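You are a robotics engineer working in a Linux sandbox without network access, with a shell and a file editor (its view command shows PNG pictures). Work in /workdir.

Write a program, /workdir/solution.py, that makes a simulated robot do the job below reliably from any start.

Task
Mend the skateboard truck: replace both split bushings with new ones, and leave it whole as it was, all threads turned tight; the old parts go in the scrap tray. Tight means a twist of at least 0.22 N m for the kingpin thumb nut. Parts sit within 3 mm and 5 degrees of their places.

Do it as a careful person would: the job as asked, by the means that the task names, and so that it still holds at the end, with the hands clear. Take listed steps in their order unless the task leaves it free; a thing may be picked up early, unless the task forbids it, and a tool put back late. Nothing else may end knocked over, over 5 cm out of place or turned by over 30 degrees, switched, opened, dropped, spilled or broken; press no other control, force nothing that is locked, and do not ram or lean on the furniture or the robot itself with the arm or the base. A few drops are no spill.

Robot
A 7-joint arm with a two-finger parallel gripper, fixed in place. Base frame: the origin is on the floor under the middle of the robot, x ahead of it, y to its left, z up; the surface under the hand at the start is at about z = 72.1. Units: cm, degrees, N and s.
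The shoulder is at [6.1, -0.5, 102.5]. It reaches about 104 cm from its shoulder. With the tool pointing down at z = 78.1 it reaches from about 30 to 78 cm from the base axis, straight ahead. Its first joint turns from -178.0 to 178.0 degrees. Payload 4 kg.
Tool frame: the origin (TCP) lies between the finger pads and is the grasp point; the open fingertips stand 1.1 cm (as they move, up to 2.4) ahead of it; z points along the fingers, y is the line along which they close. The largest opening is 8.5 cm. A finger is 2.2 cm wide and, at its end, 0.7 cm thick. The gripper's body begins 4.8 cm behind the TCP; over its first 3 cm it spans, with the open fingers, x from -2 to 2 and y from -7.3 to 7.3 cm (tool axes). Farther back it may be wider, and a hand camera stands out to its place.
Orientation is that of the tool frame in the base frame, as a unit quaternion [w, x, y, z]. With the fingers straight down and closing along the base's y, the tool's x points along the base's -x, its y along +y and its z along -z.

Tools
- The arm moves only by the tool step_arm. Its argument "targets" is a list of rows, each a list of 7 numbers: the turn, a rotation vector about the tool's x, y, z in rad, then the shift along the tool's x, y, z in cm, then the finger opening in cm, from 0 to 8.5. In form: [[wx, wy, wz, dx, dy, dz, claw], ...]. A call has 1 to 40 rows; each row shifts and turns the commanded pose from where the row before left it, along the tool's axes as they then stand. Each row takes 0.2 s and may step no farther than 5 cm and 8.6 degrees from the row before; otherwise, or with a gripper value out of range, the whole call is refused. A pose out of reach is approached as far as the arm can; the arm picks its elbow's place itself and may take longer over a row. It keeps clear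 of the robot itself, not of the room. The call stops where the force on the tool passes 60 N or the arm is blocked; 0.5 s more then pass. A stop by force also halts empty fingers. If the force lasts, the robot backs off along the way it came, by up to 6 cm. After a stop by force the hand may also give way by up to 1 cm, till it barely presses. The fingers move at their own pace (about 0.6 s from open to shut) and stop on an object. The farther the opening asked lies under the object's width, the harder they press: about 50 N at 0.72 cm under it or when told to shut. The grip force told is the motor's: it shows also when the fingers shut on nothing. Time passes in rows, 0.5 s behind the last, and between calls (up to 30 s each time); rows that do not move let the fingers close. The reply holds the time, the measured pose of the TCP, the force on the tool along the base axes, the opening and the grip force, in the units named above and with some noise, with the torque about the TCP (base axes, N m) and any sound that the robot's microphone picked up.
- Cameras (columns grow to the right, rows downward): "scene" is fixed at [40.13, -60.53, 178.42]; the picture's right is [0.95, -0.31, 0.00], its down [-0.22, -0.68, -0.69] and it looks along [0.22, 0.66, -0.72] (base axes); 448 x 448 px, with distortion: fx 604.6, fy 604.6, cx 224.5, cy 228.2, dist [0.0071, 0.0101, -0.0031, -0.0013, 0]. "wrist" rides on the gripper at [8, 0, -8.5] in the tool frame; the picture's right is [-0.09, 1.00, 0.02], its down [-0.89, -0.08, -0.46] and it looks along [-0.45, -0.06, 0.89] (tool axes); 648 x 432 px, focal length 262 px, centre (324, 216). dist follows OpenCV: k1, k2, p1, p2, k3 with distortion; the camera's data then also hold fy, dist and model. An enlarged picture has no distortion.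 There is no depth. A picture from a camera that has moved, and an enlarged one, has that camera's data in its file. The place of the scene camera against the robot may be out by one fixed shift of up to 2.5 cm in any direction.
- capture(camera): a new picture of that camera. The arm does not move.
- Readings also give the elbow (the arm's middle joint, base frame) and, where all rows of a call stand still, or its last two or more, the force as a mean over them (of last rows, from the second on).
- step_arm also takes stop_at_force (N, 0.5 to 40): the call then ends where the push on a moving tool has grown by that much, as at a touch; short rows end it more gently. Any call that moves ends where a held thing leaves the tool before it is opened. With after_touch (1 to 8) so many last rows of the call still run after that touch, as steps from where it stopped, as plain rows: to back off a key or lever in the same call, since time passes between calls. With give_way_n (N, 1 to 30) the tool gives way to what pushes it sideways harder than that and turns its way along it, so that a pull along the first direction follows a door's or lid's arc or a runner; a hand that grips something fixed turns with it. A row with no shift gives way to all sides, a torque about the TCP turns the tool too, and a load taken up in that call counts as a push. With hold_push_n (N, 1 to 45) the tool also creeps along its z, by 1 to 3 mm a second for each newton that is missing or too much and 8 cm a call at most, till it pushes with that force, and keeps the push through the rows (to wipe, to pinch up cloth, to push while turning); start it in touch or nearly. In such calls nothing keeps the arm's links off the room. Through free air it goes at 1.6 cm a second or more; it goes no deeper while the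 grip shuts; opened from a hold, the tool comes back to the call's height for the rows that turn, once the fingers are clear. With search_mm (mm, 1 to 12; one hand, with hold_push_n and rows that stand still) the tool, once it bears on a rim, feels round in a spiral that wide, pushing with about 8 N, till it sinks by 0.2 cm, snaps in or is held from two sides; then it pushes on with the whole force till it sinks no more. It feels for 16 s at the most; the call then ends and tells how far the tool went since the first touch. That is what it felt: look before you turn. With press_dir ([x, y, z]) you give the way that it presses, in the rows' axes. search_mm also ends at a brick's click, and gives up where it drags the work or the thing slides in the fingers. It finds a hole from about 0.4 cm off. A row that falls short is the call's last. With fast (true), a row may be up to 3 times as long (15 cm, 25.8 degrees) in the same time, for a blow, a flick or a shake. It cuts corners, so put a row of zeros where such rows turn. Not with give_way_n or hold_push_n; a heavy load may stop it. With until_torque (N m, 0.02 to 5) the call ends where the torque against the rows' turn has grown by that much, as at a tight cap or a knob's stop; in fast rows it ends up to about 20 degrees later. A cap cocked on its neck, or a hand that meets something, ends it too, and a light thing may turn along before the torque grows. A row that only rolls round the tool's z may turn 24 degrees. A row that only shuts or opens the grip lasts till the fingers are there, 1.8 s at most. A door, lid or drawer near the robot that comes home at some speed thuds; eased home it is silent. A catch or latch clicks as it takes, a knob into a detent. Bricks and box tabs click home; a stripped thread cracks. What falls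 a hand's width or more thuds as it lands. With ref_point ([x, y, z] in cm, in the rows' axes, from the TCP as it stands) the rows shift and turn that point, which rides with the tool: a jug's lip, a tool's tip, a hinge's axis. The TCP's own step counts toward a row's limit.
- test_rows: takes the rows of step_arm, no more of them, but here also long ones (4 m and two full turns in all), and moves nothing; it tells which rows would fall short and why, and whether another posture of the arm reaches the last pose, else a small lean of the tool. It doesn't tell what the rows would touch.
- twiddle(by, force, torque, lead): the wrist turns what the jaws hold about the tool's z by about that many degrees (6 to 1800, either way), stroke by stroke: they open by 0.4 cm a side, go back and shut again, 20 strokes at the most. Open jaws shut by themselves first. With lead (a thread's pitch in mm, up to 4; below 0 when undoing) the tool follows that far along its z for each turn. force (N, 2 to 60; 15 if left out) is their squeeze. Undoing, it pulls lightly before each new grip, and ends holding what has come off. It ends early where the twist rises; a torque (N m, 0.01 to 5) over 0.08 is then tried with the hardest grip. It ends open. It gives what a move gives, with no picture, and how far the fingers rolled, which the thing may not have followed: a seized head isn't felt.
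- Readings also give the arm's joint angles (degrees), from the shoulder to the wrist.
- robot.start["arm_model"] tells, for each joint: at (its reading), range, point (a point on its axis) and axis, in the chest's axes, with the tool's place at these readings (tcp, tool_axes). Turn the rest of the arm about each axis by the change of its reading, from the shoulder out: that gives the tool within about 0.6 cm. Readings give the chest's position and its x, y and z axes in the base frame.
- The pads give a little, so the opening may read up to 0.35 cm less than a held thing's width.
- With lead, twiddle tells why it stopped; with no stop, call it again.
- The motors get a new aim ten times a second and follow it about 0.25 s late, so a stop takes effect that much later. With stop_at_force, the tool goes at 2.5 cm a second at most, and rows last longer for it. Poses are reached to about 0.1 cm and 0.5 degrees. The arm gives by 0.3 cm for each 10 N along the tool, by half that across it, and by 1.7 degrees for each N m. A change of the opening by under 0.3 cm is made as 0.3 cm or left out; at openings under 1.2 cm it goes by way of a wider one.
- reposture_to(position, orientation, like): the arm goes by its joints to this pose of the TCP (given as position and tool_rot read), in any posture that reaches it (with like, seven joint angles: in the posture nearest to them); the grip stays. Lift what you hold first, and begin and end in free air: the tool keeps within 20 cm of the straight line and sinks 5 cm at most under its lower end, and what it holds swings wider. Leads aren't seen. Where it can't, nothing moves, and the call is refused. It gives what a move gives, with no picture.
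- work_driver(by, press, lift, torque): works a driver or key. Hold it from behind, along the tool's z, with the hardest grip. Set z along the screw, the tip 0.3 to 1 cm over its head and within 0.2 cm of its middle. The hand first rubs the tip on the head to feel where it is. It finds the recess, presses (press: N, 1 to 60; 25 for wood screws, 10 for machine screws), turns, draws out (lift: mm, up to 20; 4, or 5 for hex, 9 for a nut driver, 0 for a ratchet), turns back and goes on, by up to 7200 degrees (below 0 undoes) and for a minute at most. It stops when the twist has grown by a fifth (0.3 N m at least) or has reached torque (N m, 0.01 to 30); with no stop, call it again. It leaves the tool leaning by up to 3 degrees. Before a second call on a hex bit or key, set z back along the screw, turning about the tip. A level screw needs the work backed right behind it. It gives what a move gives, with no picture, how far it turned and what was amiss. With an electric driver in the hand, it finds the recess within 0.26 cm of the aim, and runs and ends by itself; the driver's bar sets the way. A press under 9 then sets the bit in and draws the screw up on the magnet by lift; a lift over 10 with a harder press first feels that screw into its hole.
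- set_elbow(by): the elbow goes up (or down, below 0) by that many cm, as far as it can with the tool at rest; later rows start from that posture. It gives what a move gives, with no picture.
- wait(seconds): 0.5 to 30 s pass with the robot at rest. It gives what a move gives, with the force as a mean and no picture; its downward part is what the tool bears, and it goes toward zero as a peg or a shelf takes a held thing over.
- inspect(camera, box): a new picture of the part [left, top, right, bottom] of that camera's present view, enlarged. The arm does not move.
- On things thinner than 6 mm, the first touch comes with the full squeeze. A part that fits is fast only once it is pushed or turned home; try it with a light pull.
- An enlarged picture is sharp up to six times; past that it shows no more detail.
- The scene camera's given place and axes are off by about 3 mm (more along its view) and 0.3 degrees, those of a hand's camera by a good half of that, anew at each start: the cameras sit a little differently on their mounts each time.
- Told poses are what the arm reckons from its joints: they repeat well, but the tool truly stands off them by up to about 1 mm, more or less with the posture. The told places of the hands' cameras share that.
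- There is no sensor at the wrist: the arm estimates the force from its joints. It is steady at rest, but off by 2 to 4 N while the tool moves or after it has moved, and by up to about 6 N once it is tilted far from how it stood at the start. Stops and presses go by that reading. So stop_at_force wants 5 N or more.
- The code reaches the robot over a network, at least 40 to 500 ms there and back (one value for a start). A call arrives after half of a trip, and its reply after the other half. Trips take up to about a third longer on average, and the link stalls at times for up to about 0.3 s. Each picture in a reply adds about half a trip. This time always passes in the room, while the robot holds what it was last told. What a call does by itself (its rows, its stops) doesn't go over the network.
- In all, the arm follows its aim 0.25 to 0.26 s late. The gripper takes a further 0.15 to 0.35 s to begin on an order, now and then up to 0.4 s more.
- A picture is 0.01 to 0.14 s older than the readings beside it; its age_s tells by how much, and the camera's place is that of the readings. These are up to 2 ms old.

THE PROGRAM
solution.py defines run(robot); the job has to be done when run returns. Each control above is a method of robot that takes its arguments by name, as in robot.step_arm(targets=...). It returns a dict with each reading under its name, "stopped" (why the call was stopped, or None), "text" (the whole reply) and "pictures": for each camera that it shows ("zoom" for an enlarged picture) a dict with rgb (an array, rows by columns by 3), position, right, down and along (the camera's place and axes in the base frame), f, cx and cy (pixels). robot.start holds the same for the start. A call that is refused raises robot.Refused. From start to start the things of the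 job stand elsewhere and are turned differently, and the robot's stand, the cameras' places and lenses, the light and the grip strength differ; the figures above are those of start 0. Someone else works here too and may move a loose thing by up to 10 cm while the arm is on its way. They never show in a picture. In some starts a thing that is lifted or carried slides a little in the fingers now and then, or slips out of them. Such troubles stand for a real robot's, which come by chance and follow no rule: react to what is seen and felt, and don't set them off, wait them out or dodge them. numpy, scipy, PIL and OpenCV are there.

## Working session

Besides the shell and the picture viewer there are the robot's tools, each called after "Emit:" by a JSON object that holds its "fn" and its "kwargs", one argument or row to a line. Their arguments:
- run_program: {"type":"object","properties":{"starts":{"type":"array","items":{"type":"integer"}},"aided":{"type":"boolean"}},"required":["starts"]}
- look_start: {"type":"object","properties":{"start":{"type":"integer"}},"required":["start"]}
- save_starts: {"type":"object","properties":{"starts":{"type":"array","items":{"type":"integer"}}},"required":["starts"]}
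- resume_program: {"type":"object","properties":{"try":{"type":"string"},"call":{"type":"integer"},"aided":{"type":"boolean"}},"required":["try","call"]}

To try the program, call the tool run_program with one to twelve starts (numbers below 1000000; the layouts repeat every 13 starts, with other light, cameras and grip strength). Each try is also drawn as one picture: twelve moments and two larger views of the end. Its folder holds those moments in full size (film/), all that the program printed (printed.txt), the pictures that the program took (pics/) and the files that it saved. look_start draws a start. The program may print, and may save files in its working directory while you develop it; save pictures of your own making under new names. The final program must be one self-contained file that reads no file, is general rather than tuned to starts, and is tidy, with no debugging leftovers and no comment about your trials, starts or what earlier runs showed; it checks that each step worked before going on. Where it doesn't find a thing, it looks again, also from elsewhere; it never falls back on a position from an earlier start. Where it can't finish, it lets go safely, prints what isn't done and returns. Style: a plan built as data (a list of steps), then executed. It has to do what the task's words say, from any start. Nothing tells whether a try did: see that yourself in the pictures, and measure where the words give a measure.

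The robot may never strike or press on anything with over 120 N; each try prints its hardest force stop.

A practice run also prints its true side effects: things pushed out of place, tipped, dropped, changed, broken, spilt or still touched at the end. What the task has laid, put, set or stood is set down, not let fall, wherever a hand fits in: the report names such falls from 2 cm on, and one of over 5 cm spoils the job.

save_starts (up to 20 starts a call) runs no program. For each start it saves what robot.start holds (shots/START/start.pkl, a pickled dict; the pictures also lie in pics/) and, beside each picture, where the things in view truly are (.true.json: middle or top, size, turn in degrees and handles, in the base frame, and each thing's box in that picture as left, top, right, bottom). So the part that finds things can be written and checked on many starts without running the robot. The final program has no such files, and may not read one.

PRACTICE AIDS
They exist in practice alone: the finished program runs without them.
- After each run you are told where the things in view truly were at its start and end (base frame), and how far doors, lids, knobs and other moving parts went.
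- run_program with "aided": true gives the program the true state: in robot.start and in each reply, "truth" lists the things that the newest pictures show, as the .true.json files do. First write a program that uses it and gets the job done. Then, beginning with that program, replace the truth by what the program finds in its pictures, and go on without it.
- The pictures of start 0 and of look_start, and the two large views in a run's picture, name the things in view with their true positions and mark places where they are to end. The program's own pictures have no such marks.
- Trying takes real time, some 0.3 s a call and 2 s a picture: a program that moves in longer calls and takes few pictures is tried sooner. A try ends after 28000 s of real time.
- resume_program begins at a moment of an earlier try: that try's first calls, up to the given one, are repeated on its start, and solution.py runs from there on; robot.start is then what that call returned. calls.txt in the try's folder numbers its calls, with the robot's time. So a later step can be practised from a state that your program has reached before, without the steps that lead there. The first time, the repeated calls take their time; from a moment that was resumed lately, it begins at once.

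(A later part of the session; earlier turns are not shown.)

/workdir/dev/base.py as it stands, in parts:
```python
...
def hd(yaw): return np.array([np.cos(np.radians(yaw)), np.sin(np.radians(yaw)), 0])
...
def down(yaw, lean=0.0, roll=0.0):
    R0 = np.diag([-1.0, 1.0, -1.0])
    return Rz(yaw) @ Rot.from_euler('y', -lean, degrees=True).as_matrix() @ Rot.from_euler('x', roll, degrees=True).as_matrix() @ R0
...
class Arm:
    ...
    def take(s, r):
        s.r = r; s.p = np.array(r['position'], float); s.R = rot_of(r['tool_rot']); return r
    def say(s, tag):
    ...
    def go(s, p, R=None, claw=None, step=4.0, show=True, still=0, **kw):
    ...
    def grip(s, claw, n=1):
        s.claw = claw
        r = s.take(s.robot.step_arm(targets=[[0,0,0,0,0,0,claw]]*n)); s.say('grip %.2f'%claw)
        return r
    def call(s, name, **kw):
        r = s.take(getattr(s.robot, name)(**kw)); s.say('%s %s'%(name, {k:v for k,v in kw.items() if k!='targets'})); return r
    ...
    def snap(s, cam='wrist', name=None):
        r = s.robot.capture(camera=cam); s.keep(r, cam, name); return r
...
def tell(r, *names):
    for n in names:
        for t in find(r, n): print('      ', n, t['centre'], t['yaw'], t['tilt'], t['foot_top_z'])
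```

View /tmp/a.png

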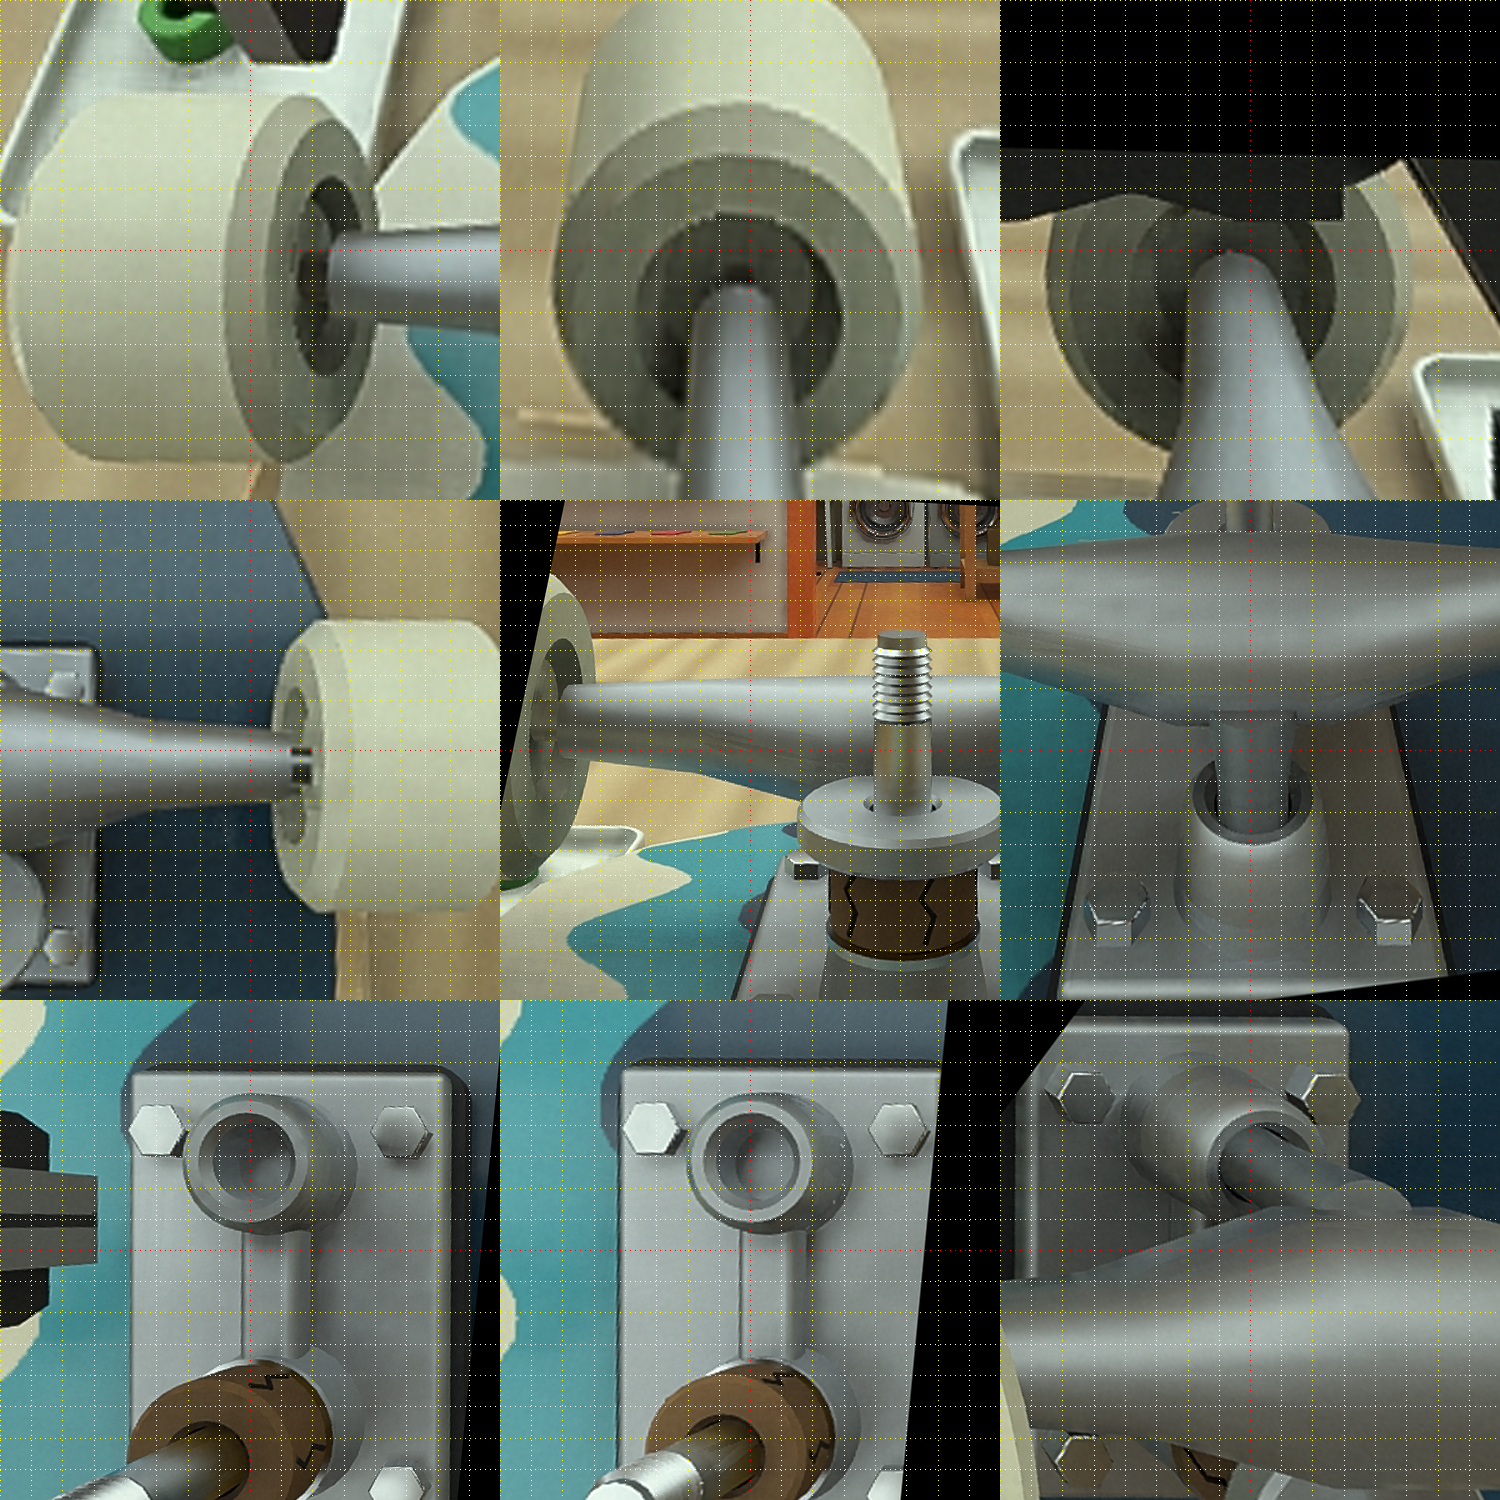

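```bash
cd /workdir; cat > src/a_head.py <<'E'
"""Replace both split bushings of a skateboard truck.

The parts are found in the wrist camera's pictures by fitting their outlines, also while they are held.
Lengths are in cm, angles in degrees and forces in N; places are in the base frame unless said otherwise.
"""
import itertools

import cv2
import numpy as np
from scipy.spatial import ConvexHull
from scipy.spatial.transform import Rotation

# ---------------------------------------------------------------- geometry

EX, EY, UP = np.eye(3)


def turn(axis, angle):
    return Rotation.from_rotvec(np.radians(angle) * np.asarray(axis, float)).as_matrix()


def rotvec(R):
    return Rotation.from_matrix(R).as_rotvec()


def unit(v):
    return v / np.maximum(np.linalg.norm(v, axis=-1, keepdims=True), 1e-9)


def level(v):
    return v * [1, 1, 0]


def way(heading):
    return turn(UP, heading)[:, 0]


def heading_of(v):
    return np.degrees(np.arctan2(v[1], v[0]))


def wrap(angle):
    return (angle + 180) % 360 - 180


def angle_between(a, b):
    return np.degrees(np.arctan2(np.linalg.norm(np.cross(a, b)), a @ b))


def swing(a, b, share=1.0):
    """The shortest turn from direction a to direction b, or a share of it."""
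    return turn(unit(np.cross(a, b)), share * angle_between(a, b))


def pointing_down(heading):
    """The tool straight down, its camera looking toward the heading."""
    return turn(UP, heading) @ np.diag([-1.0, 1.0, -1.0])


class Pose:
    def __init__(self, p=(0, 0, 0), R=np.eye(3)):
        self.p, self.R = np.array(p, float), np.array(R, float)

    def __matmul__(self, other):
        return Pose(self.at(other.p), self.R @ other.R)

    def __add__(self, shift):
        return Pose(self.p + shift, self.R)

    def at(self, local):
        return np.asarray(local, float) @ self.R.T + self.p

    def local(self, points):
        return (points - self.p) @ self.R

    def inverse(self):
        return Pose(-self.p @ self.R, self.R.T)

    def turned(self, R):
        return Pose(self.p, R @ self.R)

    @property
    def z(self):
        return self.R[:, 2]


def corners(xs, ys, zs):
    return np.array(list(itertools.product(xs, ys, zs)), float)

E
cat > src/b_shapes.py <<'E'

# ---------------------------------------------------------------- shapes


def ring(height, radius, lobes=0.0, depth=None, shift=(0, 0)):
    """A cross-section: a circle, a five-lobed curve or an ellipse."""
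    t = np.linspace(0, 2 * np.pi, 60, endpoint=False)
    wave = lobes * np.cos(5 * t)
    return np.stack([shift[0] + (radius + wave) * np.cos(t),
                     shift[1] + ((depth or radius) + wave) * np.sin(t), np.full_like(t, height)], -1)


def hull_planes(points):
    return np.unique(ConvexHull(points).equations.round(4), axis=0)


def path_inside(planes, points, eye):
    """How far each line from a point to the eye runs inside a convex body."""
    slope = unit(eye - points) @ planes[:, :3].T
    slope[np.abs(slope) < 1e-9] = 1e-9
    crossing = -(points @ planes[:, :3].T + planes[:, 3]) / slope
    return np.where(slope > 0, crossing, 1e9).min(1) - np.where(slope < 0, crossing, 0).max(1).clip(0)


class Solid:
    """A nearly convex body, spanned by rings. If it is sharp, each ring shows as an edge."""

    def __init__(self, rings, place=Pose(), sharp=True):
        self.rings, self.sharp = place.at(np.array(rings)), sharp
        self.tangents = unit(np.roll(self.rings, -1, 1) - np.roll(self.rings, 1, 1))
        self.normals = unit(np.cross(self.tangents[1:] + self.tangents[:-1], np.diff(self.rings, axis=0)))
        self.planes = hull_planes(self.rings[:, ::3].reshape(-1, 3))

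    def edges(self, eye):
        """Points and directions of the rims and flanks that face the eye."""
        facing = np.sum(self.normals * (eye - self.rings[1:]), -1)
        front = np.pad(facing > 0, ((1, 1), (0, 0)))
        rims = (front[1:] | front[:-1]) & self.sharp
        points, tangents = [self.rings[rims]], [self.tangents[rims]]
        for i, j in np.argwhere(facing * np.roll(facing, 1, 1) < 0):
            share = facing[i, j] / (facing[i, j] - facing[i, j - 1])
            a, b = (1 - share) * self.rings[i:i + 2, j] + share * self.rings[i:i + 2, j - 1]
            count = int(np.linalg.norm(b - a) / 0.14)
            points.append(np.linspace(a, b, count + 2)[1:-1])
            tangents.append(np.tile(unit(b - a), (count, 1)))
        return np.vstack(points), np.vstack(tangents)


class Shape:
    def __init__(self, *solids):
        self.solids = solids
        self.points = np.vstack([s.rings[:, ::4].reshape(-1, 3) for s in solids])

    def edges(self, pose, picture, cover=()):
        """The edges that the picture shows, with the hand and the (shape, pose) pairs in cover in the way."""
        eye = pose.local(picture.eye)
        points, tangents = (np.vstack(part) for part in zip(*(s.edges(eye) for s in self.solids)))
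        points, tangents = pose.at(points), tangents @ pose.R.T
        bodies = [(s.planes, at) for shape, at in [(self, pose), *cover] for s in shape.solids]
        seen = picture.shows(points)
        for planes, at in bodies + [(planes, picture.tool) for planes in picture.hand]:
            seen[seen] = path_inside(planes, at.local(points[seen]), at.local(picture.eye)) < 0.2
        return points[seen], tangents[seen]

    def bottom(self, pose):
        return pose.at(self.points)[:, 2].min()


def fingertip(gap):
    """How far the fingertips stand ahead of the TCP."""
    return 2.4 - 5.7 + np.sqrt(5.7 ** 2 - (gap / 2 - 0.63) ** 2)


def finger_pieces(gap):
    """Corner points of the pads, their backs and their links, in the tool frame."""
    tip, inner = fingertip(gap), gap / 2
    pad = corners((-1.1, 1.1), (inner, inner + 0.7), (tip - 3.75, tip))
    back = corners((-0.8, 0.8), (inner + 0.7, inner + 1.4), (tip - 4.5, tip - 0.9))
    link = np.vstack([corners((-1.5, 1.5), (inner + 0.1, inner + 2.2), (tip - 3.9,)),
                      corners((-2, 2), (0.9, 5.0 + 0.27 * gap), (-7.8,)),
                      corners((-2, 2), (3.9 + 0.4 * gap,), (-4.8,))])
    return [piece * [1, side, 1] for side in (1, -1) for piece in (pad, back, link)]

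E
cat > src/d_vision.py <<'E'

# ---------------------------------------------------------------- pictures


class Picture:
    """A picture with its camera, and the hand as it stood. The camera's place is corrected by shift."""

    def __init__(self, data, tool, gap, shift=(0, 0, 0)):
        self.rgb = cv2.GaussianBlur(np.asarray(data["rgb"], np.float32), (0, 0), 0.7)
        self.camera = Pose(data["position"], np.column_stack([data[k] for k in ("right", "down", "along")]))
        self.camera += tool.R @ shift
        self.eye, self.f, self.centre = self.camera.p, data["f"], np.array([data["cx"], data["cy"]]) - 0.5
        self.size = np.array(self.rgb.shape[1::-1])
        self.tool, self.hand = tool, [hull_planes(piece) for piece in finger_pieces(gap)]

    def pixels(self, points):
        q = self.camera.local(points)
        return self.centre + self.f * q[..., :2] / np.maximum(q[..., 2:], 0.1)

    def scale(self, point):
        """Pixels to the cm at that point."""
        return self.f / max(self.camera.local(point)[2], 1.0)

    def shows(self, points):
        uv = self.pixels(points)
        return np.all((uv > 3) & (uv < self.size - 4), -1)

    def on_level(self, uv, z):
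        """Where the pixels' rays meet the height z."""
        xy = (np.asarray(uv, float) - self.centre) / self.f
        rays = np.concatenate([xy, np.ones_like(xy[..., :1])], -1) @ self.camera.R.T
        return self.eye + rays * (z - self.eye[2]) / np.minimum(rays[..., 2:], -0.01)

    def sample(self, uv):
        uv = uv.astype(np.float32)
        return cv2.remap(self.rgb, uv[..., 0], uv[..., 1], cv2.INTER_LINEAR, borderMode=cv2.BORDER_REPLICATE)

    def nearest_edges(self, points, tangents, spread):
        """Look across each model edge for a picture edge about spread cm away at most.

        Gives the directions looked in, the distances in pixels and how clear the edges are (0 to 1).
        """
        uv = self.pixels(points)
        along = unit(self.pixels(points + 0.01 * tangents) - uv)
        across = along[:, ::-1] * [1, -1]
        sigma = max(spread * self.scale(points.mean(0)), 0.8)
        steps = np.arange(-int(2.5 * sigma) - 3, int(2.5 * sigma) + 4)
        line = uv[:, None] + steps[:, None] * across[:, None]
        colour = sum(self.sample(line + k * along[:, None]) for k in (-3, -1.5, 0, 1.5, 3)) / 5
        slope = np.linalg.norm(colour[:, 2:] - colour[:, :-2], axis=-1) / (colour[:, 1:-1].mean(-1) + 40)
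        before, here, after = slope[:, :-2], slope[:, 1:-1], slope[:, 2:]
        clear = (here >= before) * (here > after) * here ** 2 / (here ** 2 + 0.07 ** 2)
        offset = steps[2:-2] + (0.5 * (after - before) / np.maximum(2 * here - before - after, 1e-6)).clip(-1, 1)
        clear *= np.exp(-0.5 * (offset / sigma) ** 2)
        best = np.arange(len(uv)), clear.argmax(1)
        return across, offset[best], clear[best]


def refine(shape, pose, pictures, slack, spread=0.2, cover=()):
    """Draw a shape's edges onto the pictures' edges. Gives the pose and how well they agree (0 to 1).

    slack tells how far the pose may be out: three shifts and three turns, in the base axes.
    """
    prior = 1 / np.r_[slack[:3], np.radians(slack[3:])] ** 2
    start, score = pose, 0.0
    for width in np.r_[np.geomspace(spread, 0.025, 9), 0.025, 0.025]:
        normal = np.diag(prior)
        pull = prior * np.r_[start.p - pose.p, rotvec(start.R @ pose.R.T)]
        weights = []
        for picture in pictures:
            points, tangents = shape.edges(pose, picture, cover)
            if len(points) < 20:
                continue
            across, offset, weight = picture.nearest_edges(points, tangents, width)
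            q = picture.camera.local(points)
            slope = np.c_[across, -np.sum(across * q[:, :2], 1) / q[:, 2]] * (picture.f / q[:, 2:])
            slope = slope @ picture.camera.R.T
            J = np.c_[slope, np.cross(points - pose.p, slope)]
            W = weight / (2 + 6 * width * picture.scale(pose.p)) ** 2
            normal += J.T @ (W[:, None] * J)
            pull += J.T @ (W * offset)
            weights.append(weight)
        if not weights:
            return start, 0.0
        step = np.linalg.solve(normal, pull)
        pose = Pose(pose.p + step[:3], Rotation.from_rotvec(step[3:]).as_matrix() @ pose.R)
        score = np.concatenate(weights).mean()
    return pose, score

E
cat > dev/lib.py <<'E'
import glob, pickle, json, time, sys
for _f in sorted(glob.glob('/workdir/src/*.py')): exec(compile(open(_f).read(), _f, 'exec'))
np.set_printoptions(precision=3, suppress=True, linewidth=200)
def load(f, shift=(0,0,0)):
    d=pickle.load(open(f,'rb')); q=d['q']
    p=Picture(d['pic'], Pose(d['p'], Rotation.from_quat([q[1],q[2],q[3],q[0]]).as_matrix()), d['gap'], np.array(d.get('shift',shift))); p.truth=d.get('truth'); p.raw=d['pic']['rgb']; p.meta=d; return p
def draw(pic, items, cover=(), sc=1):
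    im=cv2.resize(np.ascontiguousarray(getattr(pic,'raw',pic.rgb)).astype(np.uint8),None,fx=sc,fy=sc,interpolation=cv2.INTER_CUBIC)
    for shape,pose in items:
        P,T=shape.edges(pose,pic,cover)
        for u,v in (pic.pixels(P)+.5)*sc-.5: cv2.circle(im,(int(round(u)),int(round(v))),1,(255,0,255),-1)
    return im
def save(tiles,cols,f='/tmp/a.png',sc=1):
    tiles=[cv2.resize(t,None,fx=sc,fy=sc,interpolation=cv2.INTER_AREA) for t in tiles]
    h=max(t.shape[0] for t in tiles); w=max(t.shape[1] for t in tiles)
    tiles=[np.pad(t,((0,h-t.shape[0]),(0,w-t.shape[1]),(0,0))) for t in tiles]
    tiles=tiles+[tiles[0]*0]*(-len(tiles)%cols)
    cv2.imwrite(f,np.vstack([np.hstack(tiles[k:k+cols]) for k in range(0,len(tiles),cols)])[...,::-1])
def show(pose): return '%s yaw %.1f tilt %s'%(pose.p, heading_of(pose.R[:,0]), np.degrees(pose.z[:2]).round(1))
def fit_dims(make, dims, obs, free, widths=(.1,.08,.06,.05,.04,.03,.03,.02,.02), cover=()):
    """obs: list of [pose, pictures, slack]; Gauss-Newton on the dims and the poses together"""
    for w in widths:
        S=make(**dims); Ss=[make(**dict(dims,**{k:dims[k]+.01})) for k in free]
        n=len(free)+6*len(obs); A=np.eye(n)*1.0; b=np.zeros(n)
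        for oi,(pose,pics,slack) in enumerate(obs):
            k0=len(free)+6*oi; A[k0:k0+6,k0:k0+6]+=np.diag(1/np.r_[slack[:3],np.radians(slack[3:])]**2)
            for pic in pics:
                P,T=S.edges(pose,pic,cover)
                if len(P)<20: continue
                ac,off,wt=pic.nearest_edges(P,T,w); q=pic.camera.local(P)
                sl=(np.c_[ac,-np.sum(ac*q[:,:2],1)/q[:,2]]*(pic.f/q[:,2:]))@pic.camera.R.T
                J=np.zeros((len(P),n)); J[:,k0:k0+6]=np.c_[sl,np.cross(P-pose.p,sl)]
                from scipy.spatial import cKDTree
                for k,S2 in enumerate(Ss):
                    P2=pose.at(np.vstack([s.edges(pose.local(pic.eye))[0] for s in S2.solids])); d,i=cKDTree(P2).query(P)
                    J[:,k]=np.where(d<.03,np.sum((P2[i]-P)*sl,1)/.01,0)
                W=wt/(1+2*w*pic.scale(pose.p))**2; A+=J.T@(W[:,None]*J); b+=J.T@(W*off)
        x=np.linalg.solve(A,b)
        for k,name in enumerate(free): dims[name]=round(float(dims[name]+x[k]),3)
        for oi,o in enumerate(obs):
            s=x[len(free)+6*oi:][:6]; o[0]=Pose(o[0].p+s[:3],Rotation.from_rotvec(s[3:]).as_matrix()@o[0].R)
    return dims
E
cat > dev/fit_h.py <<'E'
from lib import *
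def make(rr,rc,rh,ay,az,wi,wo,wr,wc,wf,wh,y0,z0,a0,b0,x1,y1,z1,a1,b1,x2,y2,z2,a2,b2,a3):
    axle=Pose((0,ay,az),np.column_stack([EY,UP,EX]))
    def wheel(c):
        h=(wo-wi)/2
        return Solid([ring(c+z,r) for z,r in [(-h,wh),(-h,wf),(wc-h,wr),(h-wc,wr),(h,wf),(h,wh)]],axle)
    sec=[(0,a0,b0,y0,z0),(x1,a1,b1,y1,z1),(x2,a2,b2,y2,z2),(7,a3,a3,0,0)]
    sec=[(-s[0],*s[1:]) for s in sec[:0:-1]]+sec
    R=[ring(x,a,depth=b,shift=(y,z)) for x,a,b,y,z in sec]
    return Shape(Solid([ring(-.6,rh),ring(-.6,rr-rc),ring(rc-.6,rr),ring(-rc,rr),ring(0,rr-rc),ring(0,rh)]),wheel((wi+wo)/2),wheel(-(wi+wo)/2),
      Solid(R[:2],axle,False),Solid(R[1:-1],axle,False),Solid(R[-2:],axle,False))
dims=dict(rr=1.7,rc=.06,rh=.6,ay=3.4,az=.7,wi=7.2,wo=10.4,wr=2.7,wc=.45,wf=2.25,wh=1.4,y0=-.2,z0=-.5,a0=1.6,b0=1.4,x1=1.5,y1=-.2,z1=-.45,a1=1.5,b1=1.35,x2=4.2,y2=0,z2=-.1,a2=.9,b2=.9,a3=.65)
if __name__=='__main__':
    sh=(.07,.025,0)
    pics=[load(f'/workdir/data/008/h{k}{i}.pkl',sh) for i in range(9) for k in 'wz']
    pose=Pose((73.15,2.9,82.4),turn(UP,-1))
    obs=[[pose,pics[2*i:2*i+2],(.02,.02,.02,.1,.1,.1)] for i in range(9)]
    dims=fit_dims(make,dims,obs,[k for k in dims if k not in('x1','x2','rc')],(.2,.15,.15,.1,.1,.07,.05,.04,.03,.03)); print(dims)
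    S=make(**dims)
    for o in obs: t=time.time(); p,s=refine(S,pose,o[1],(.5,.5,.5,5,5,5)); print(show(o[0]),'|',show(p),s,time.time()-t)
    save([draw(pics[i],[(S,obs[i//2][0])]) for i in (0,2,5,7,9,14)],2,sc=1.3)
E
cd dev; python3 fit_h.py
```

```text
{'rr': 1.725, 'rc': 0.06, 'rh': 0.617, 'ay': 3.21, 'az': 0.559, 'wi': 7.27, 'wo': 10.443, 'wr': 2.912, 'wc': 0.398, 'wf': 2.476, 'wh': 1.245, 'y0': -0.115, 'z0': -0.411, 'a0': 1.752, 'b0': 1.243, 'x1': 1.5, 'y1': -0.092, 'z1': -0.378, 'a1': 1.639, 'b1': 1.204, 'x2': 4.2, 'y2': -0.007, 'z2': -0.106, 'a2': 0.873, 'b2': 0.861, 'a3': 0.68}
[73.164  2.893 82.393] yaw -1.3 tilt [-0.1 -0. ] | [73.159  2.894 82.359] yaw -1.4 tilt [-0.5 -0.8] 0.51729983 0.1610853672027588
[73.199  2.893 82.355] yaw -1.3 tilt [-0.2  0.1] | [73.199  2.893 82.364] yaw -1.4 tilt [-0.5 -0.1] 0.5862257 0.13704919815063477
[73.183  2.883 82.386] yaw -1.2 tilt [-0.2  0. ] | [73.17   2.884 82.391] yaw -1.3 tilt [-0.5 -0.1] 0.57366496 0.1400759220123291
[73.151  2.909 82.448] yaw -1.3 tilt [-0.1 -0.1] | [73.162  2.904 82.439] yaw -1.4 tilt [ 0.2 -0.1] 0.53994703 0.1495044231414795
[73.142  2.893 82.428] yaw -1.1 tilt [-0.1 -0. ] | [73.143  2.889 82.423] yaw -1.2 tilt [-0.1 -0.1] 0.55213326 0.14225482940673828
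[73.171  2.901 82.355] yaw -1.3 tilt [-0.2 -0.1] | [73.174  2.91  82.349] yaw -1.3 tilt [-0.5 -0.6] 0.5496193 0.14240694046020508
[73.161  2.922 82.425] yaw -1.4 tilt [0.2 0.1] | [73.132  2.944 82.453] yaw -1.5 tilt [0.4 0.1] 0.51203674 0.1446974277496338
[73.181  2.894 82.355] yaw -1.3 tilt [-0.1  0.1] | [73.176  2.903 82.358] yaw -1.4 tilt [-0.1  0.2] 0.565327 0.147430419921875
[73.177  2.865 82.37 ] yaw -1.1 tilt [ 0.2 -0. ] | [73.175  2.864 82.376] yaw -1.2 tilt [0.2 0.1] 0.5654561 0.14555716514587402
```

View /tmp/a.png

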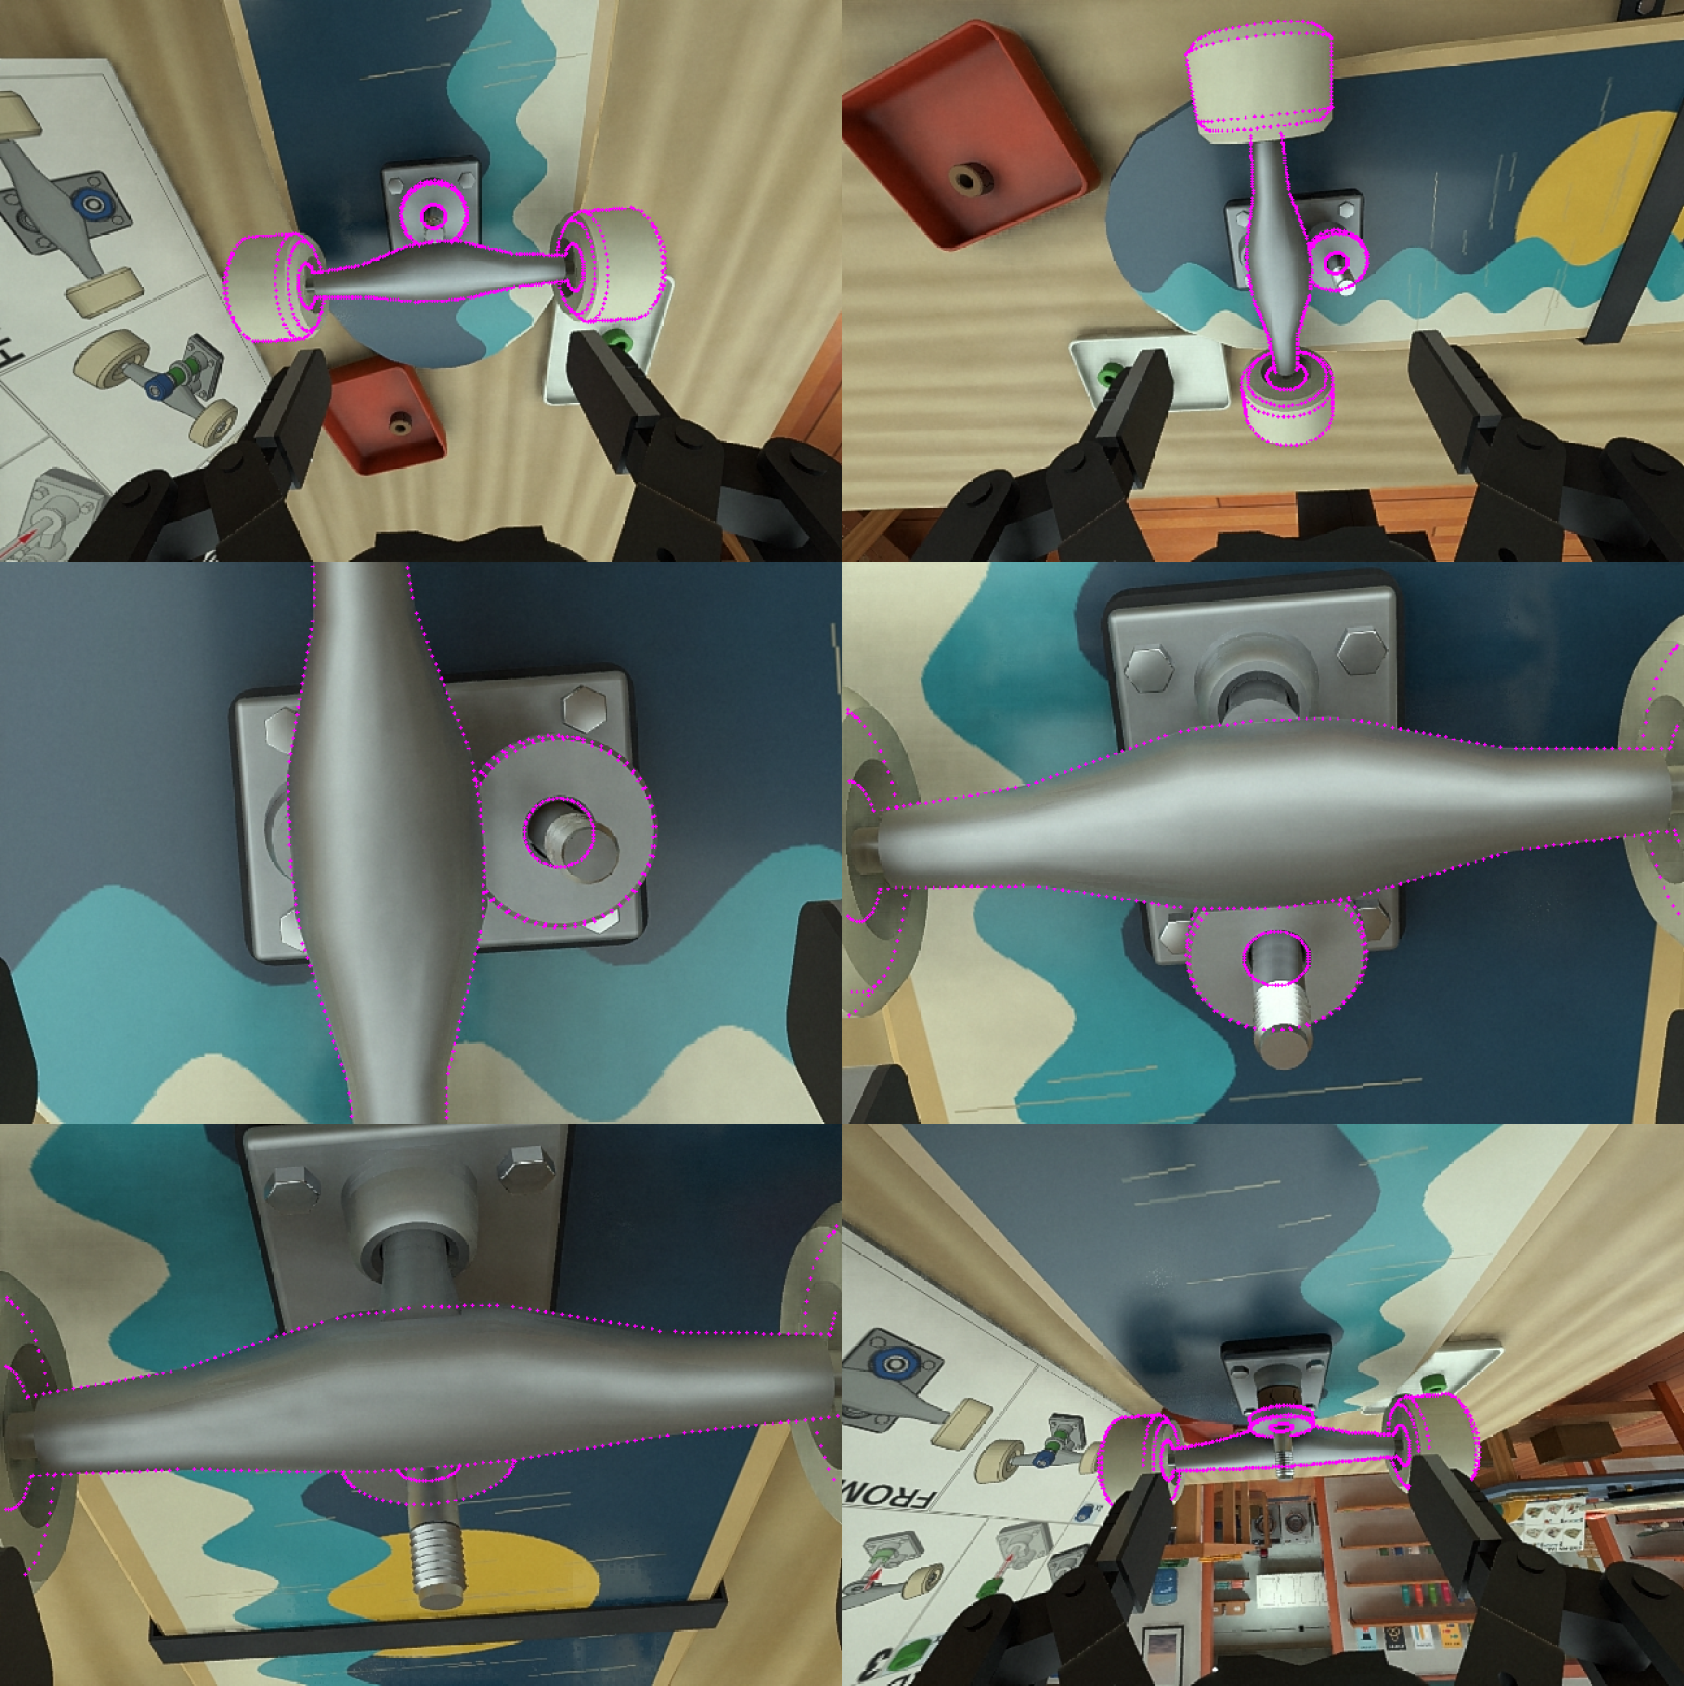

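```bash
cd /workdir/dev; sed -i 's/^dims=dict(.*/dims=dict(rr=1.73,rc=.06,rh=.62,ay=3.2,az=.55,wi=6.8,wo=10.4,wr=2.9,wc=.45,wf=2.45,wh=1.55,y0=-.11,z0=-.41,a0=1.75,b0=1.24,x1=1.5,y1=-.09,z1=-.38,a1=1.64,b1=1.2,x2=4.2,y2=0,z2=-.1,a2=.87,b2=.86,a3=.68)/; s/(.2,.15,.15,.1,.1,.07/(.1,.1,.07/; s/^    save.*/    t0=[draw(pics[i],[(S,obs[i\/\/2][0])]) for i in (0,13,17)]; save(t0,3,"\/tmp\/b.png")/' fit_h.py; python3 fit_h.py
cat > fit_n.py <<'E'
from lib import *
def nut(rw,hw,zb,ro,lo,c,rt,lt,ri,rh,zi,H=1.93):
    return Shape(Solid([ring(0,.53),ring(0,rw),ring(hw,rw),ring(hw,.9)]),Solid([ring(zb,.9),ring(zb,rt,lt),ring(zb+c,ro,lo),ring(H-zi-c,ro,lo),ring(H-zi,rt,lt),ring(H,ri),ring(H,rh)]))
def bush(r,c,rt,rh,ri,ci):
    return Shape(Solid([ring(ci,ri),ring(0,rh),ring(0,rt),ring(c,r),ring(1.4-c,r),ring(1.4,rt),ring(1.4,rh),ring(1.4-ci,ri)]))
def base(rp,hp,rt,rb,rb0,hb,yc,hc,rc,rci,rc0):
    return Shape(Solid([ring(0,rp),ring(hp-.15,rp)],sharp=False),Solid([ring(hp-.12,rp),ring(hp,rt)]),Solid([ring(-hb,rb0),ring(0,rb)]),Solid([ring(-hb,rc0),ring(hc,rc),ring(hc,rci)],Pose((0,yc,0))))
sh=(.07,.025,0); D='/workdir/data/'
pics=[load(D+f'005/z0{i}.pkl',sh) for i in (1,2,3,5,6,7)]
pose=Pose((73.15,2.9,83.79),turn(UP,-1))
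obs=[[pose,[p],(.02,.02,.02,.1,.1,2)] for p in pics]
d=dict(rw=1.25,hw=.15,zb=.4,ro=1.55,lo=.09,c=.13,rt=1.42,lt=.09,ri=.83,rh=.6,zi=.03)
d=fit_dims(nut,d,obs,[k for k in d if k not in('zb','zi')],(.06,.05,.04,.03,.03,.02,.02,.015,.015)); print(d); S=nut(**d); T=[]
for o in obs: p,s=refine(S,pose,o[1],(.5,.5,.5,.2,.2,5)); print(show(o[0]),'|',show(p),s)
T+=[draw(pics[i],[(S,obs[i][0])]) for i in (0,3,5)]
pics=[load(D+f+'.pkl',sh) for f in ('008/pin_upper','008/upper_gripped','008/upper_lifted','009/g_z','009/l_z','005/z05')]
obs=[[Pose((73.15,2.9,z)),[p],(.03,.03,.03,.1,.1,2)] for p,z in zip(pics,(82.39,82.39,86.33,80.39,80.39,82.39))]
d=dict(r=1.2,c=.1,rt=1.12,rh=.68,ri=.56,ci=.12)
d=fit_dims(bush,d,obs,list(d),(.06,.05,.04,.03,.03,.02,.02,.015,.015)); print(d); S=bush(**d)
for o in obs: p,s=refine(S,o[0],o[1],(.5,.5,.5,.2,.2,5)); print(show(o[0]),'|',show(p),s)
T+=[draw(pics[i],[(S,obs[i][0])]) for i in (0,2,3)]
B=S; Bp=obs[3][0]
pics=[load(D+f+'.pkl',sh) for f in ('009/g_z','009/l_z','008/hz7','008/hz4','008/hz6','008/hz8','008/pin_upper')]
obs=[[Pose((73.16,2.9,80.39),turn(UP,-1.3)),[p],(.01,.01,.01,.1,.1,.1)] for p in pics]
d=dict(rp=.49,hp=4.75,rt=.4,rb=1.3,rb0=1.55,hb=1.3,yc=4.4,hc=0,rc=.9,rci=.67,rc0=1.2)
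d=fit_dims(base,d,obs,list(d)); print(d); S=base(**d)
for o in obs: p,s=refine(S,o[0],o[1],(.5,.5,.05,.2,.2,.5),cover=[(B,Bp)]); print(show(o[0]),'|',show(p),s)
T+=[draw(pics[i],[(S,obs[i][0])],[(B,Bp)]) for i in (0,2,4)]
save(T,3,sc=.9)
E
python3 fit_n.py
```

```text
{'rr': 1.727, 'rc': 0.06, 'rh': 0.633, 'ay': 3.205, 'az': 0.547, 'wi': 6.814, 'wo': 10.441, 'wr': 2.907, 'wc': 0.402, 'wf': 2.498, 'wh': 1.576, 'y0': -0.11, 'z0': -0.398, 'a0': 1.75, 'b0': 1.252, 'x1': 1.5, 'y1': -0.089, 'z1': -0.37, 'a1': 1.638, 'b1': 1.208, 'x2': 4.2, 'y2': -0.001, 'z2': -0.09, 'a2': 0.871, 'b2': 0.862, 'a3': 0.68}
[73.182  2.886 82.405] yaw -1.3 tilt [-0.2 -0. ] | [73.175  2.894 82.354] yaw -1.4 tilt [-0.3 -0.9] 0.6987415 0.16957759857177734
[73.195  2.894 82.376] yaw -1.3 tilt [-0.2 -0. ] | [73.194  2.895 82.375] yaw -1.4 tilt [-0.4 -0.3] 0.72686166 0.1442887783050537
[73.199  2.88  82.391] yaw -1.2 tilt [-0.1  0. ] | [73.198  2.879 82.403] yaw -1.2 tilt [-0.1  0.2] 0.7509885 0.13983583450317383
[73.159  2.895 82.422] yaw -1.3 tilt [ 0. -0.] | [73.162  2.894 82.423] yaw -1.4 tilt [ 0.2 -0. ] 0.7299292 0.1631784439086914
[73.157  2.874 82.416] yaw -1.2 tilt [-0. -0.] | [73.155  2.873 82.412] yaw -1.5 tilt [ 0.1 -0.1] 0.7082761 0.1564159393310547
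[73.162  2.916 82.383] yaw -1.4 tilt [-0.2 -0.2] | [73.162  2.92  82.366] yaw -1.3 tilt [-0.3 -0.6] 0.74214625 0.15035033226013184
[73.176  2.914 82.414] yaw -1.4 tilt [0.2 0.1] | [73.166  2.919 82.428] yaw -1.4 tilt [0.3 0.2] 0.69989586 0.16426873207092285
[73.186  2.891 82.359] yaw -1.3 tilt [-0.1  0.1] | [73.179  2.888 82.366] yaw -1.4 tilt [-0.1  0.3] 0.69158745 0.1680769920349121
[73.176  2.869 82.372] yaw -1.4 tilt [0. 0.] | [73.18   2.875 82.373] yaw -1.4 tilt [-0.   0.2] 0.71516544 0.16461992263793945
{'rw': 1.3, 'hw': 0.155, 'zb': 0.4, 'ro': 1.575, 'lo': 0.072, 'c': 0.16, 'rt': 1.439, 'lt': 0.064, 'ri': 0.846, 'rh': 0.593, 'zi': 0.03}
[73.146  2.855 83.795] yaw -1.1 tilt [ 0. -0.] | [73.147  2.847 83.783] yaw -1.1 tilt [0. 0.] 0.8695759
[73.167  2.872 83.79 ] yaw -1.4 tilt [ 0.1 -0.1] | [73.166  2.871 83.785] yaw -1.3 tilt [ 0. -0.] 0.9286769
[73.159  2.9   83.796] yaw -1.4 tilt [-0.  -0.1] | [73.158  2.899 83.796] yaw -1.3 tilt [-0. -0.] 0.9421108
[73.166  2.92  83.773] yaw -1.3 tilt [-0.1  0.2] | [73.165  2.959 83.765] yaw -1.2 tilt [-0.  0.] 0.81113166
[73.154  2.913 83.785] yaw -1.4 tilt [-0.  0.] | [73.154  2.916 83.782] yaw -1.4 tilt [-0. -0.] 0.9170785
[73.158  2.906 83.799] yaw -1.2 tilt [ 0. -0.] | [73.159  2.903 83.802] yaw -1.2 tilt [-0. -0.] 0.9024563
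{'r': 1.2, 'c': 0.098, 'rt': 1.102, 'rh': 0.623, 'ri': 0.573, 'ci': 0.195}
[73.165  2.868 82.428] yaw -0.0 tilt [-0. -0.] | [73.164  2.838 82.499] yaw -0.0 tilt [-0. -0.] 0.719707
[73.112  2.896 82.407] yaw -0.0 tilt [-0.  0.] | [73.111  2.898 82.406] yaw -0.0 tilt [-0.  0.] 0.69064885
[73.08   2.958 86.303] yaw 0.0 tilt [-0.   0.1] | [73.079  2.965 86.296] yaw 0.0 tilt [-0.   0.1] 0.7475111
[73.166  2.867 80.39 ] yaw 0.0 tilt [-0. -0.] | [73.174  2.872 80.41 ] yaw 0.0 tilt [-0. -0.] 0.66951156
[73.201  2.872 80.378] yaw 0.0 tilt [ 0. -0.] | [73.201  2.871 80.378] yaw 0.0 tilt [ 0. -0.] 0.65931946
[73.169  2.884 82.378] yaw -0.0 tilt [-0.  0.] | [73.171  2.956 82.314] yaw -0.0 tilt [-0.  0.] 0.47031453
{'rp': 0.481, 'hp': 4.815, 'rt': 0.402, 'rb': 1.279, 'rb0': 1.405, 'hb': 1.164, 'yc': 4.415, 'hc': 0.006, 'rc': 0.922, 'rci': 0.623, 'rc0': 1.252}
[73.168  2.872 80.401] yaw -1.4 tilt [-0.1 -0.2] | [73.166  2.872 80.404] yaw -1.3 tilt [-0.1 -0.2] 0.62394685
[73.196  2.877 80.391] yaw -1.3 tilt [-0.  -0.2] | [73.199  2.877 80.394] yaw -1.3 tilt [-0.  -0.1] 0.63255924
[73.173  2.898 80.368] yaw -1.3 tilt [-0. -0.] | [73.175  2.909 80.363] yaw -1.3 tilt [-0. -0.] 0.6102276
[73.166  2.889 80.403] yaw -1.3 tilt [-0.  -0.1] | [73.17   2.869 80.401] yaw -1.3 tilt [-0.  -0.1] 0.39549857
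[73.175  2.903 80.401] yaw -1.3 tilt [ 0.1 -0.1] | [73.185  2.9   80.4  ] yaw -1.3 tilt [ 0.1 -0.1] 0.43473443
[73.176  2.866 80.377] yaw -1.3 tilt [-0.1  0. ] | [73.181  2.864 80.374] yaw -1.3 tilt [-0.1  0. ] 0.4660511
[73.167  2.889 80.387] yaw -1.3 tilt [-0.1  0. ] | [73.17   2.884 80.39 ] yaw -1.3 tilt [-0.1  0. ] 0.38582024
```

View /tmp/a.png

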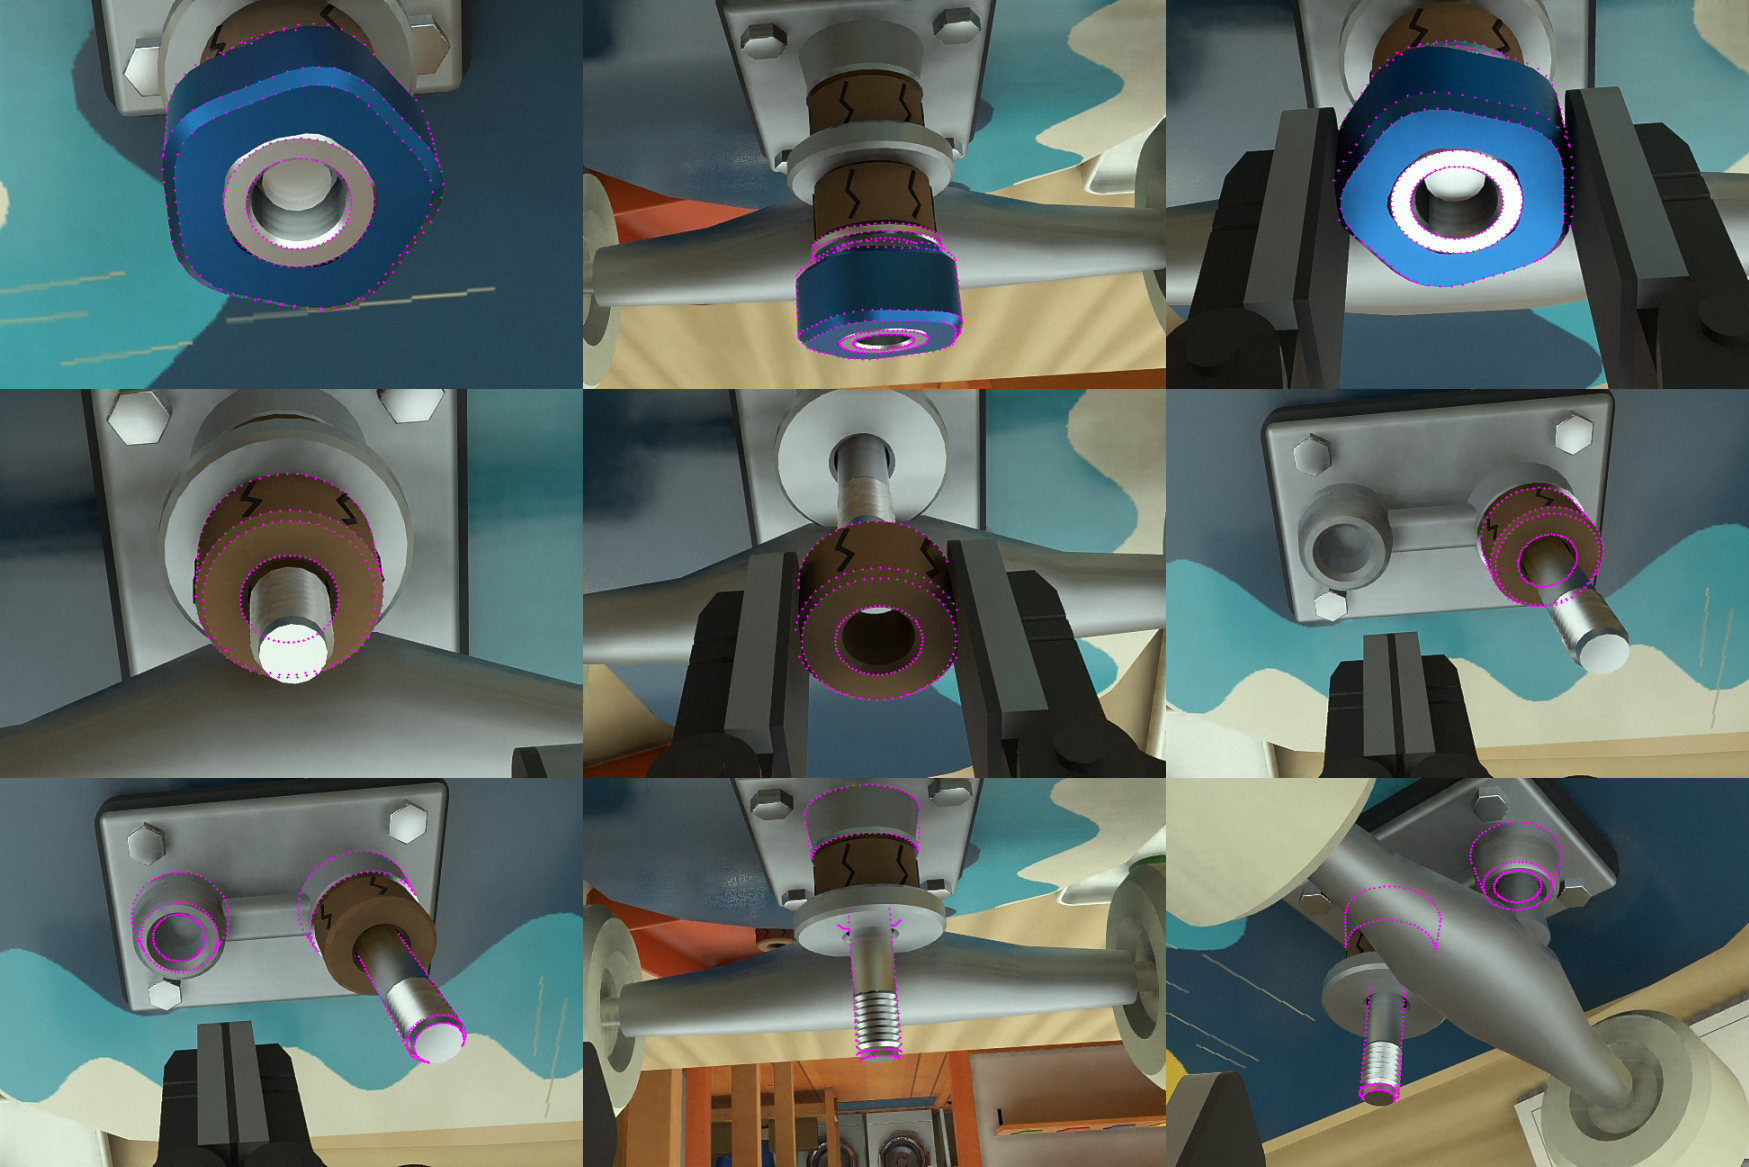

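```bash
cd /workdir; cat dev/base.py - > solution.py <<'E'

def run(robot):
    a = Arm(robot)
    K = np.array([73.16,2.89,72.1]); yaw = 89; ey = hd(yaw); ex = hd(yaw-90)
    def P(x,y,z): return K + x*ex + y*ey + z*UP
    R = down(yaw)
    a.go(a.p + 0.6*UP)
    a.go(P(0,0,17.1), R, still=2); a.go(P(0,0,17.1), R, still=2)
    tell(a.snap(), 'nut')
    a.go(P(0,0,15), R, step=0.1, stop_at_force=6)
    tell(a.snap(), 'nut')
    r = a.call('step_arm', targets=[[0,0,0,0,0,0,0]]*6, hold_push_n=8); print(r['text'])
    tell(a.snap(), 'nut')
    r = a.call('twiddle', by=360, lead=1.5, force=20)
    tell(a.snap(), 'nut')
    for i in range(4):
        r = a.call('twiddle', by=720, lead=1.5, force=20, torque=0.35)
        tell(a.snap(), 'nut')
        if r['stopped']: break
    print(r['text'], list(r))
    r = a.call('twiddle', by=90, lead=1.5, force=20, torque=0.35); print(r['stopped'])
    tell(a.snap(), 'nut')
    a.grip(0, 2)
    for i in range(3):
        r = a.call('step_arm', targets=[[0,0,0.01,0,0,0,0]]*20, until_torque=0.35); print(r['wrist_torque'], r['stopped'])
        tell(a.snap(), 'nut')
        a.grip(4); r = a.grip(0, 2); print(r['wrist_torque'])
    r = robot.test_rows(targets=[[0,0,0,0,40,-10,0]]); print(r)
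    r = robot.test_rows(targets=[[0,0,0,0,-40,-10,0]]); print(r)
E
```

```text
(no output)
```

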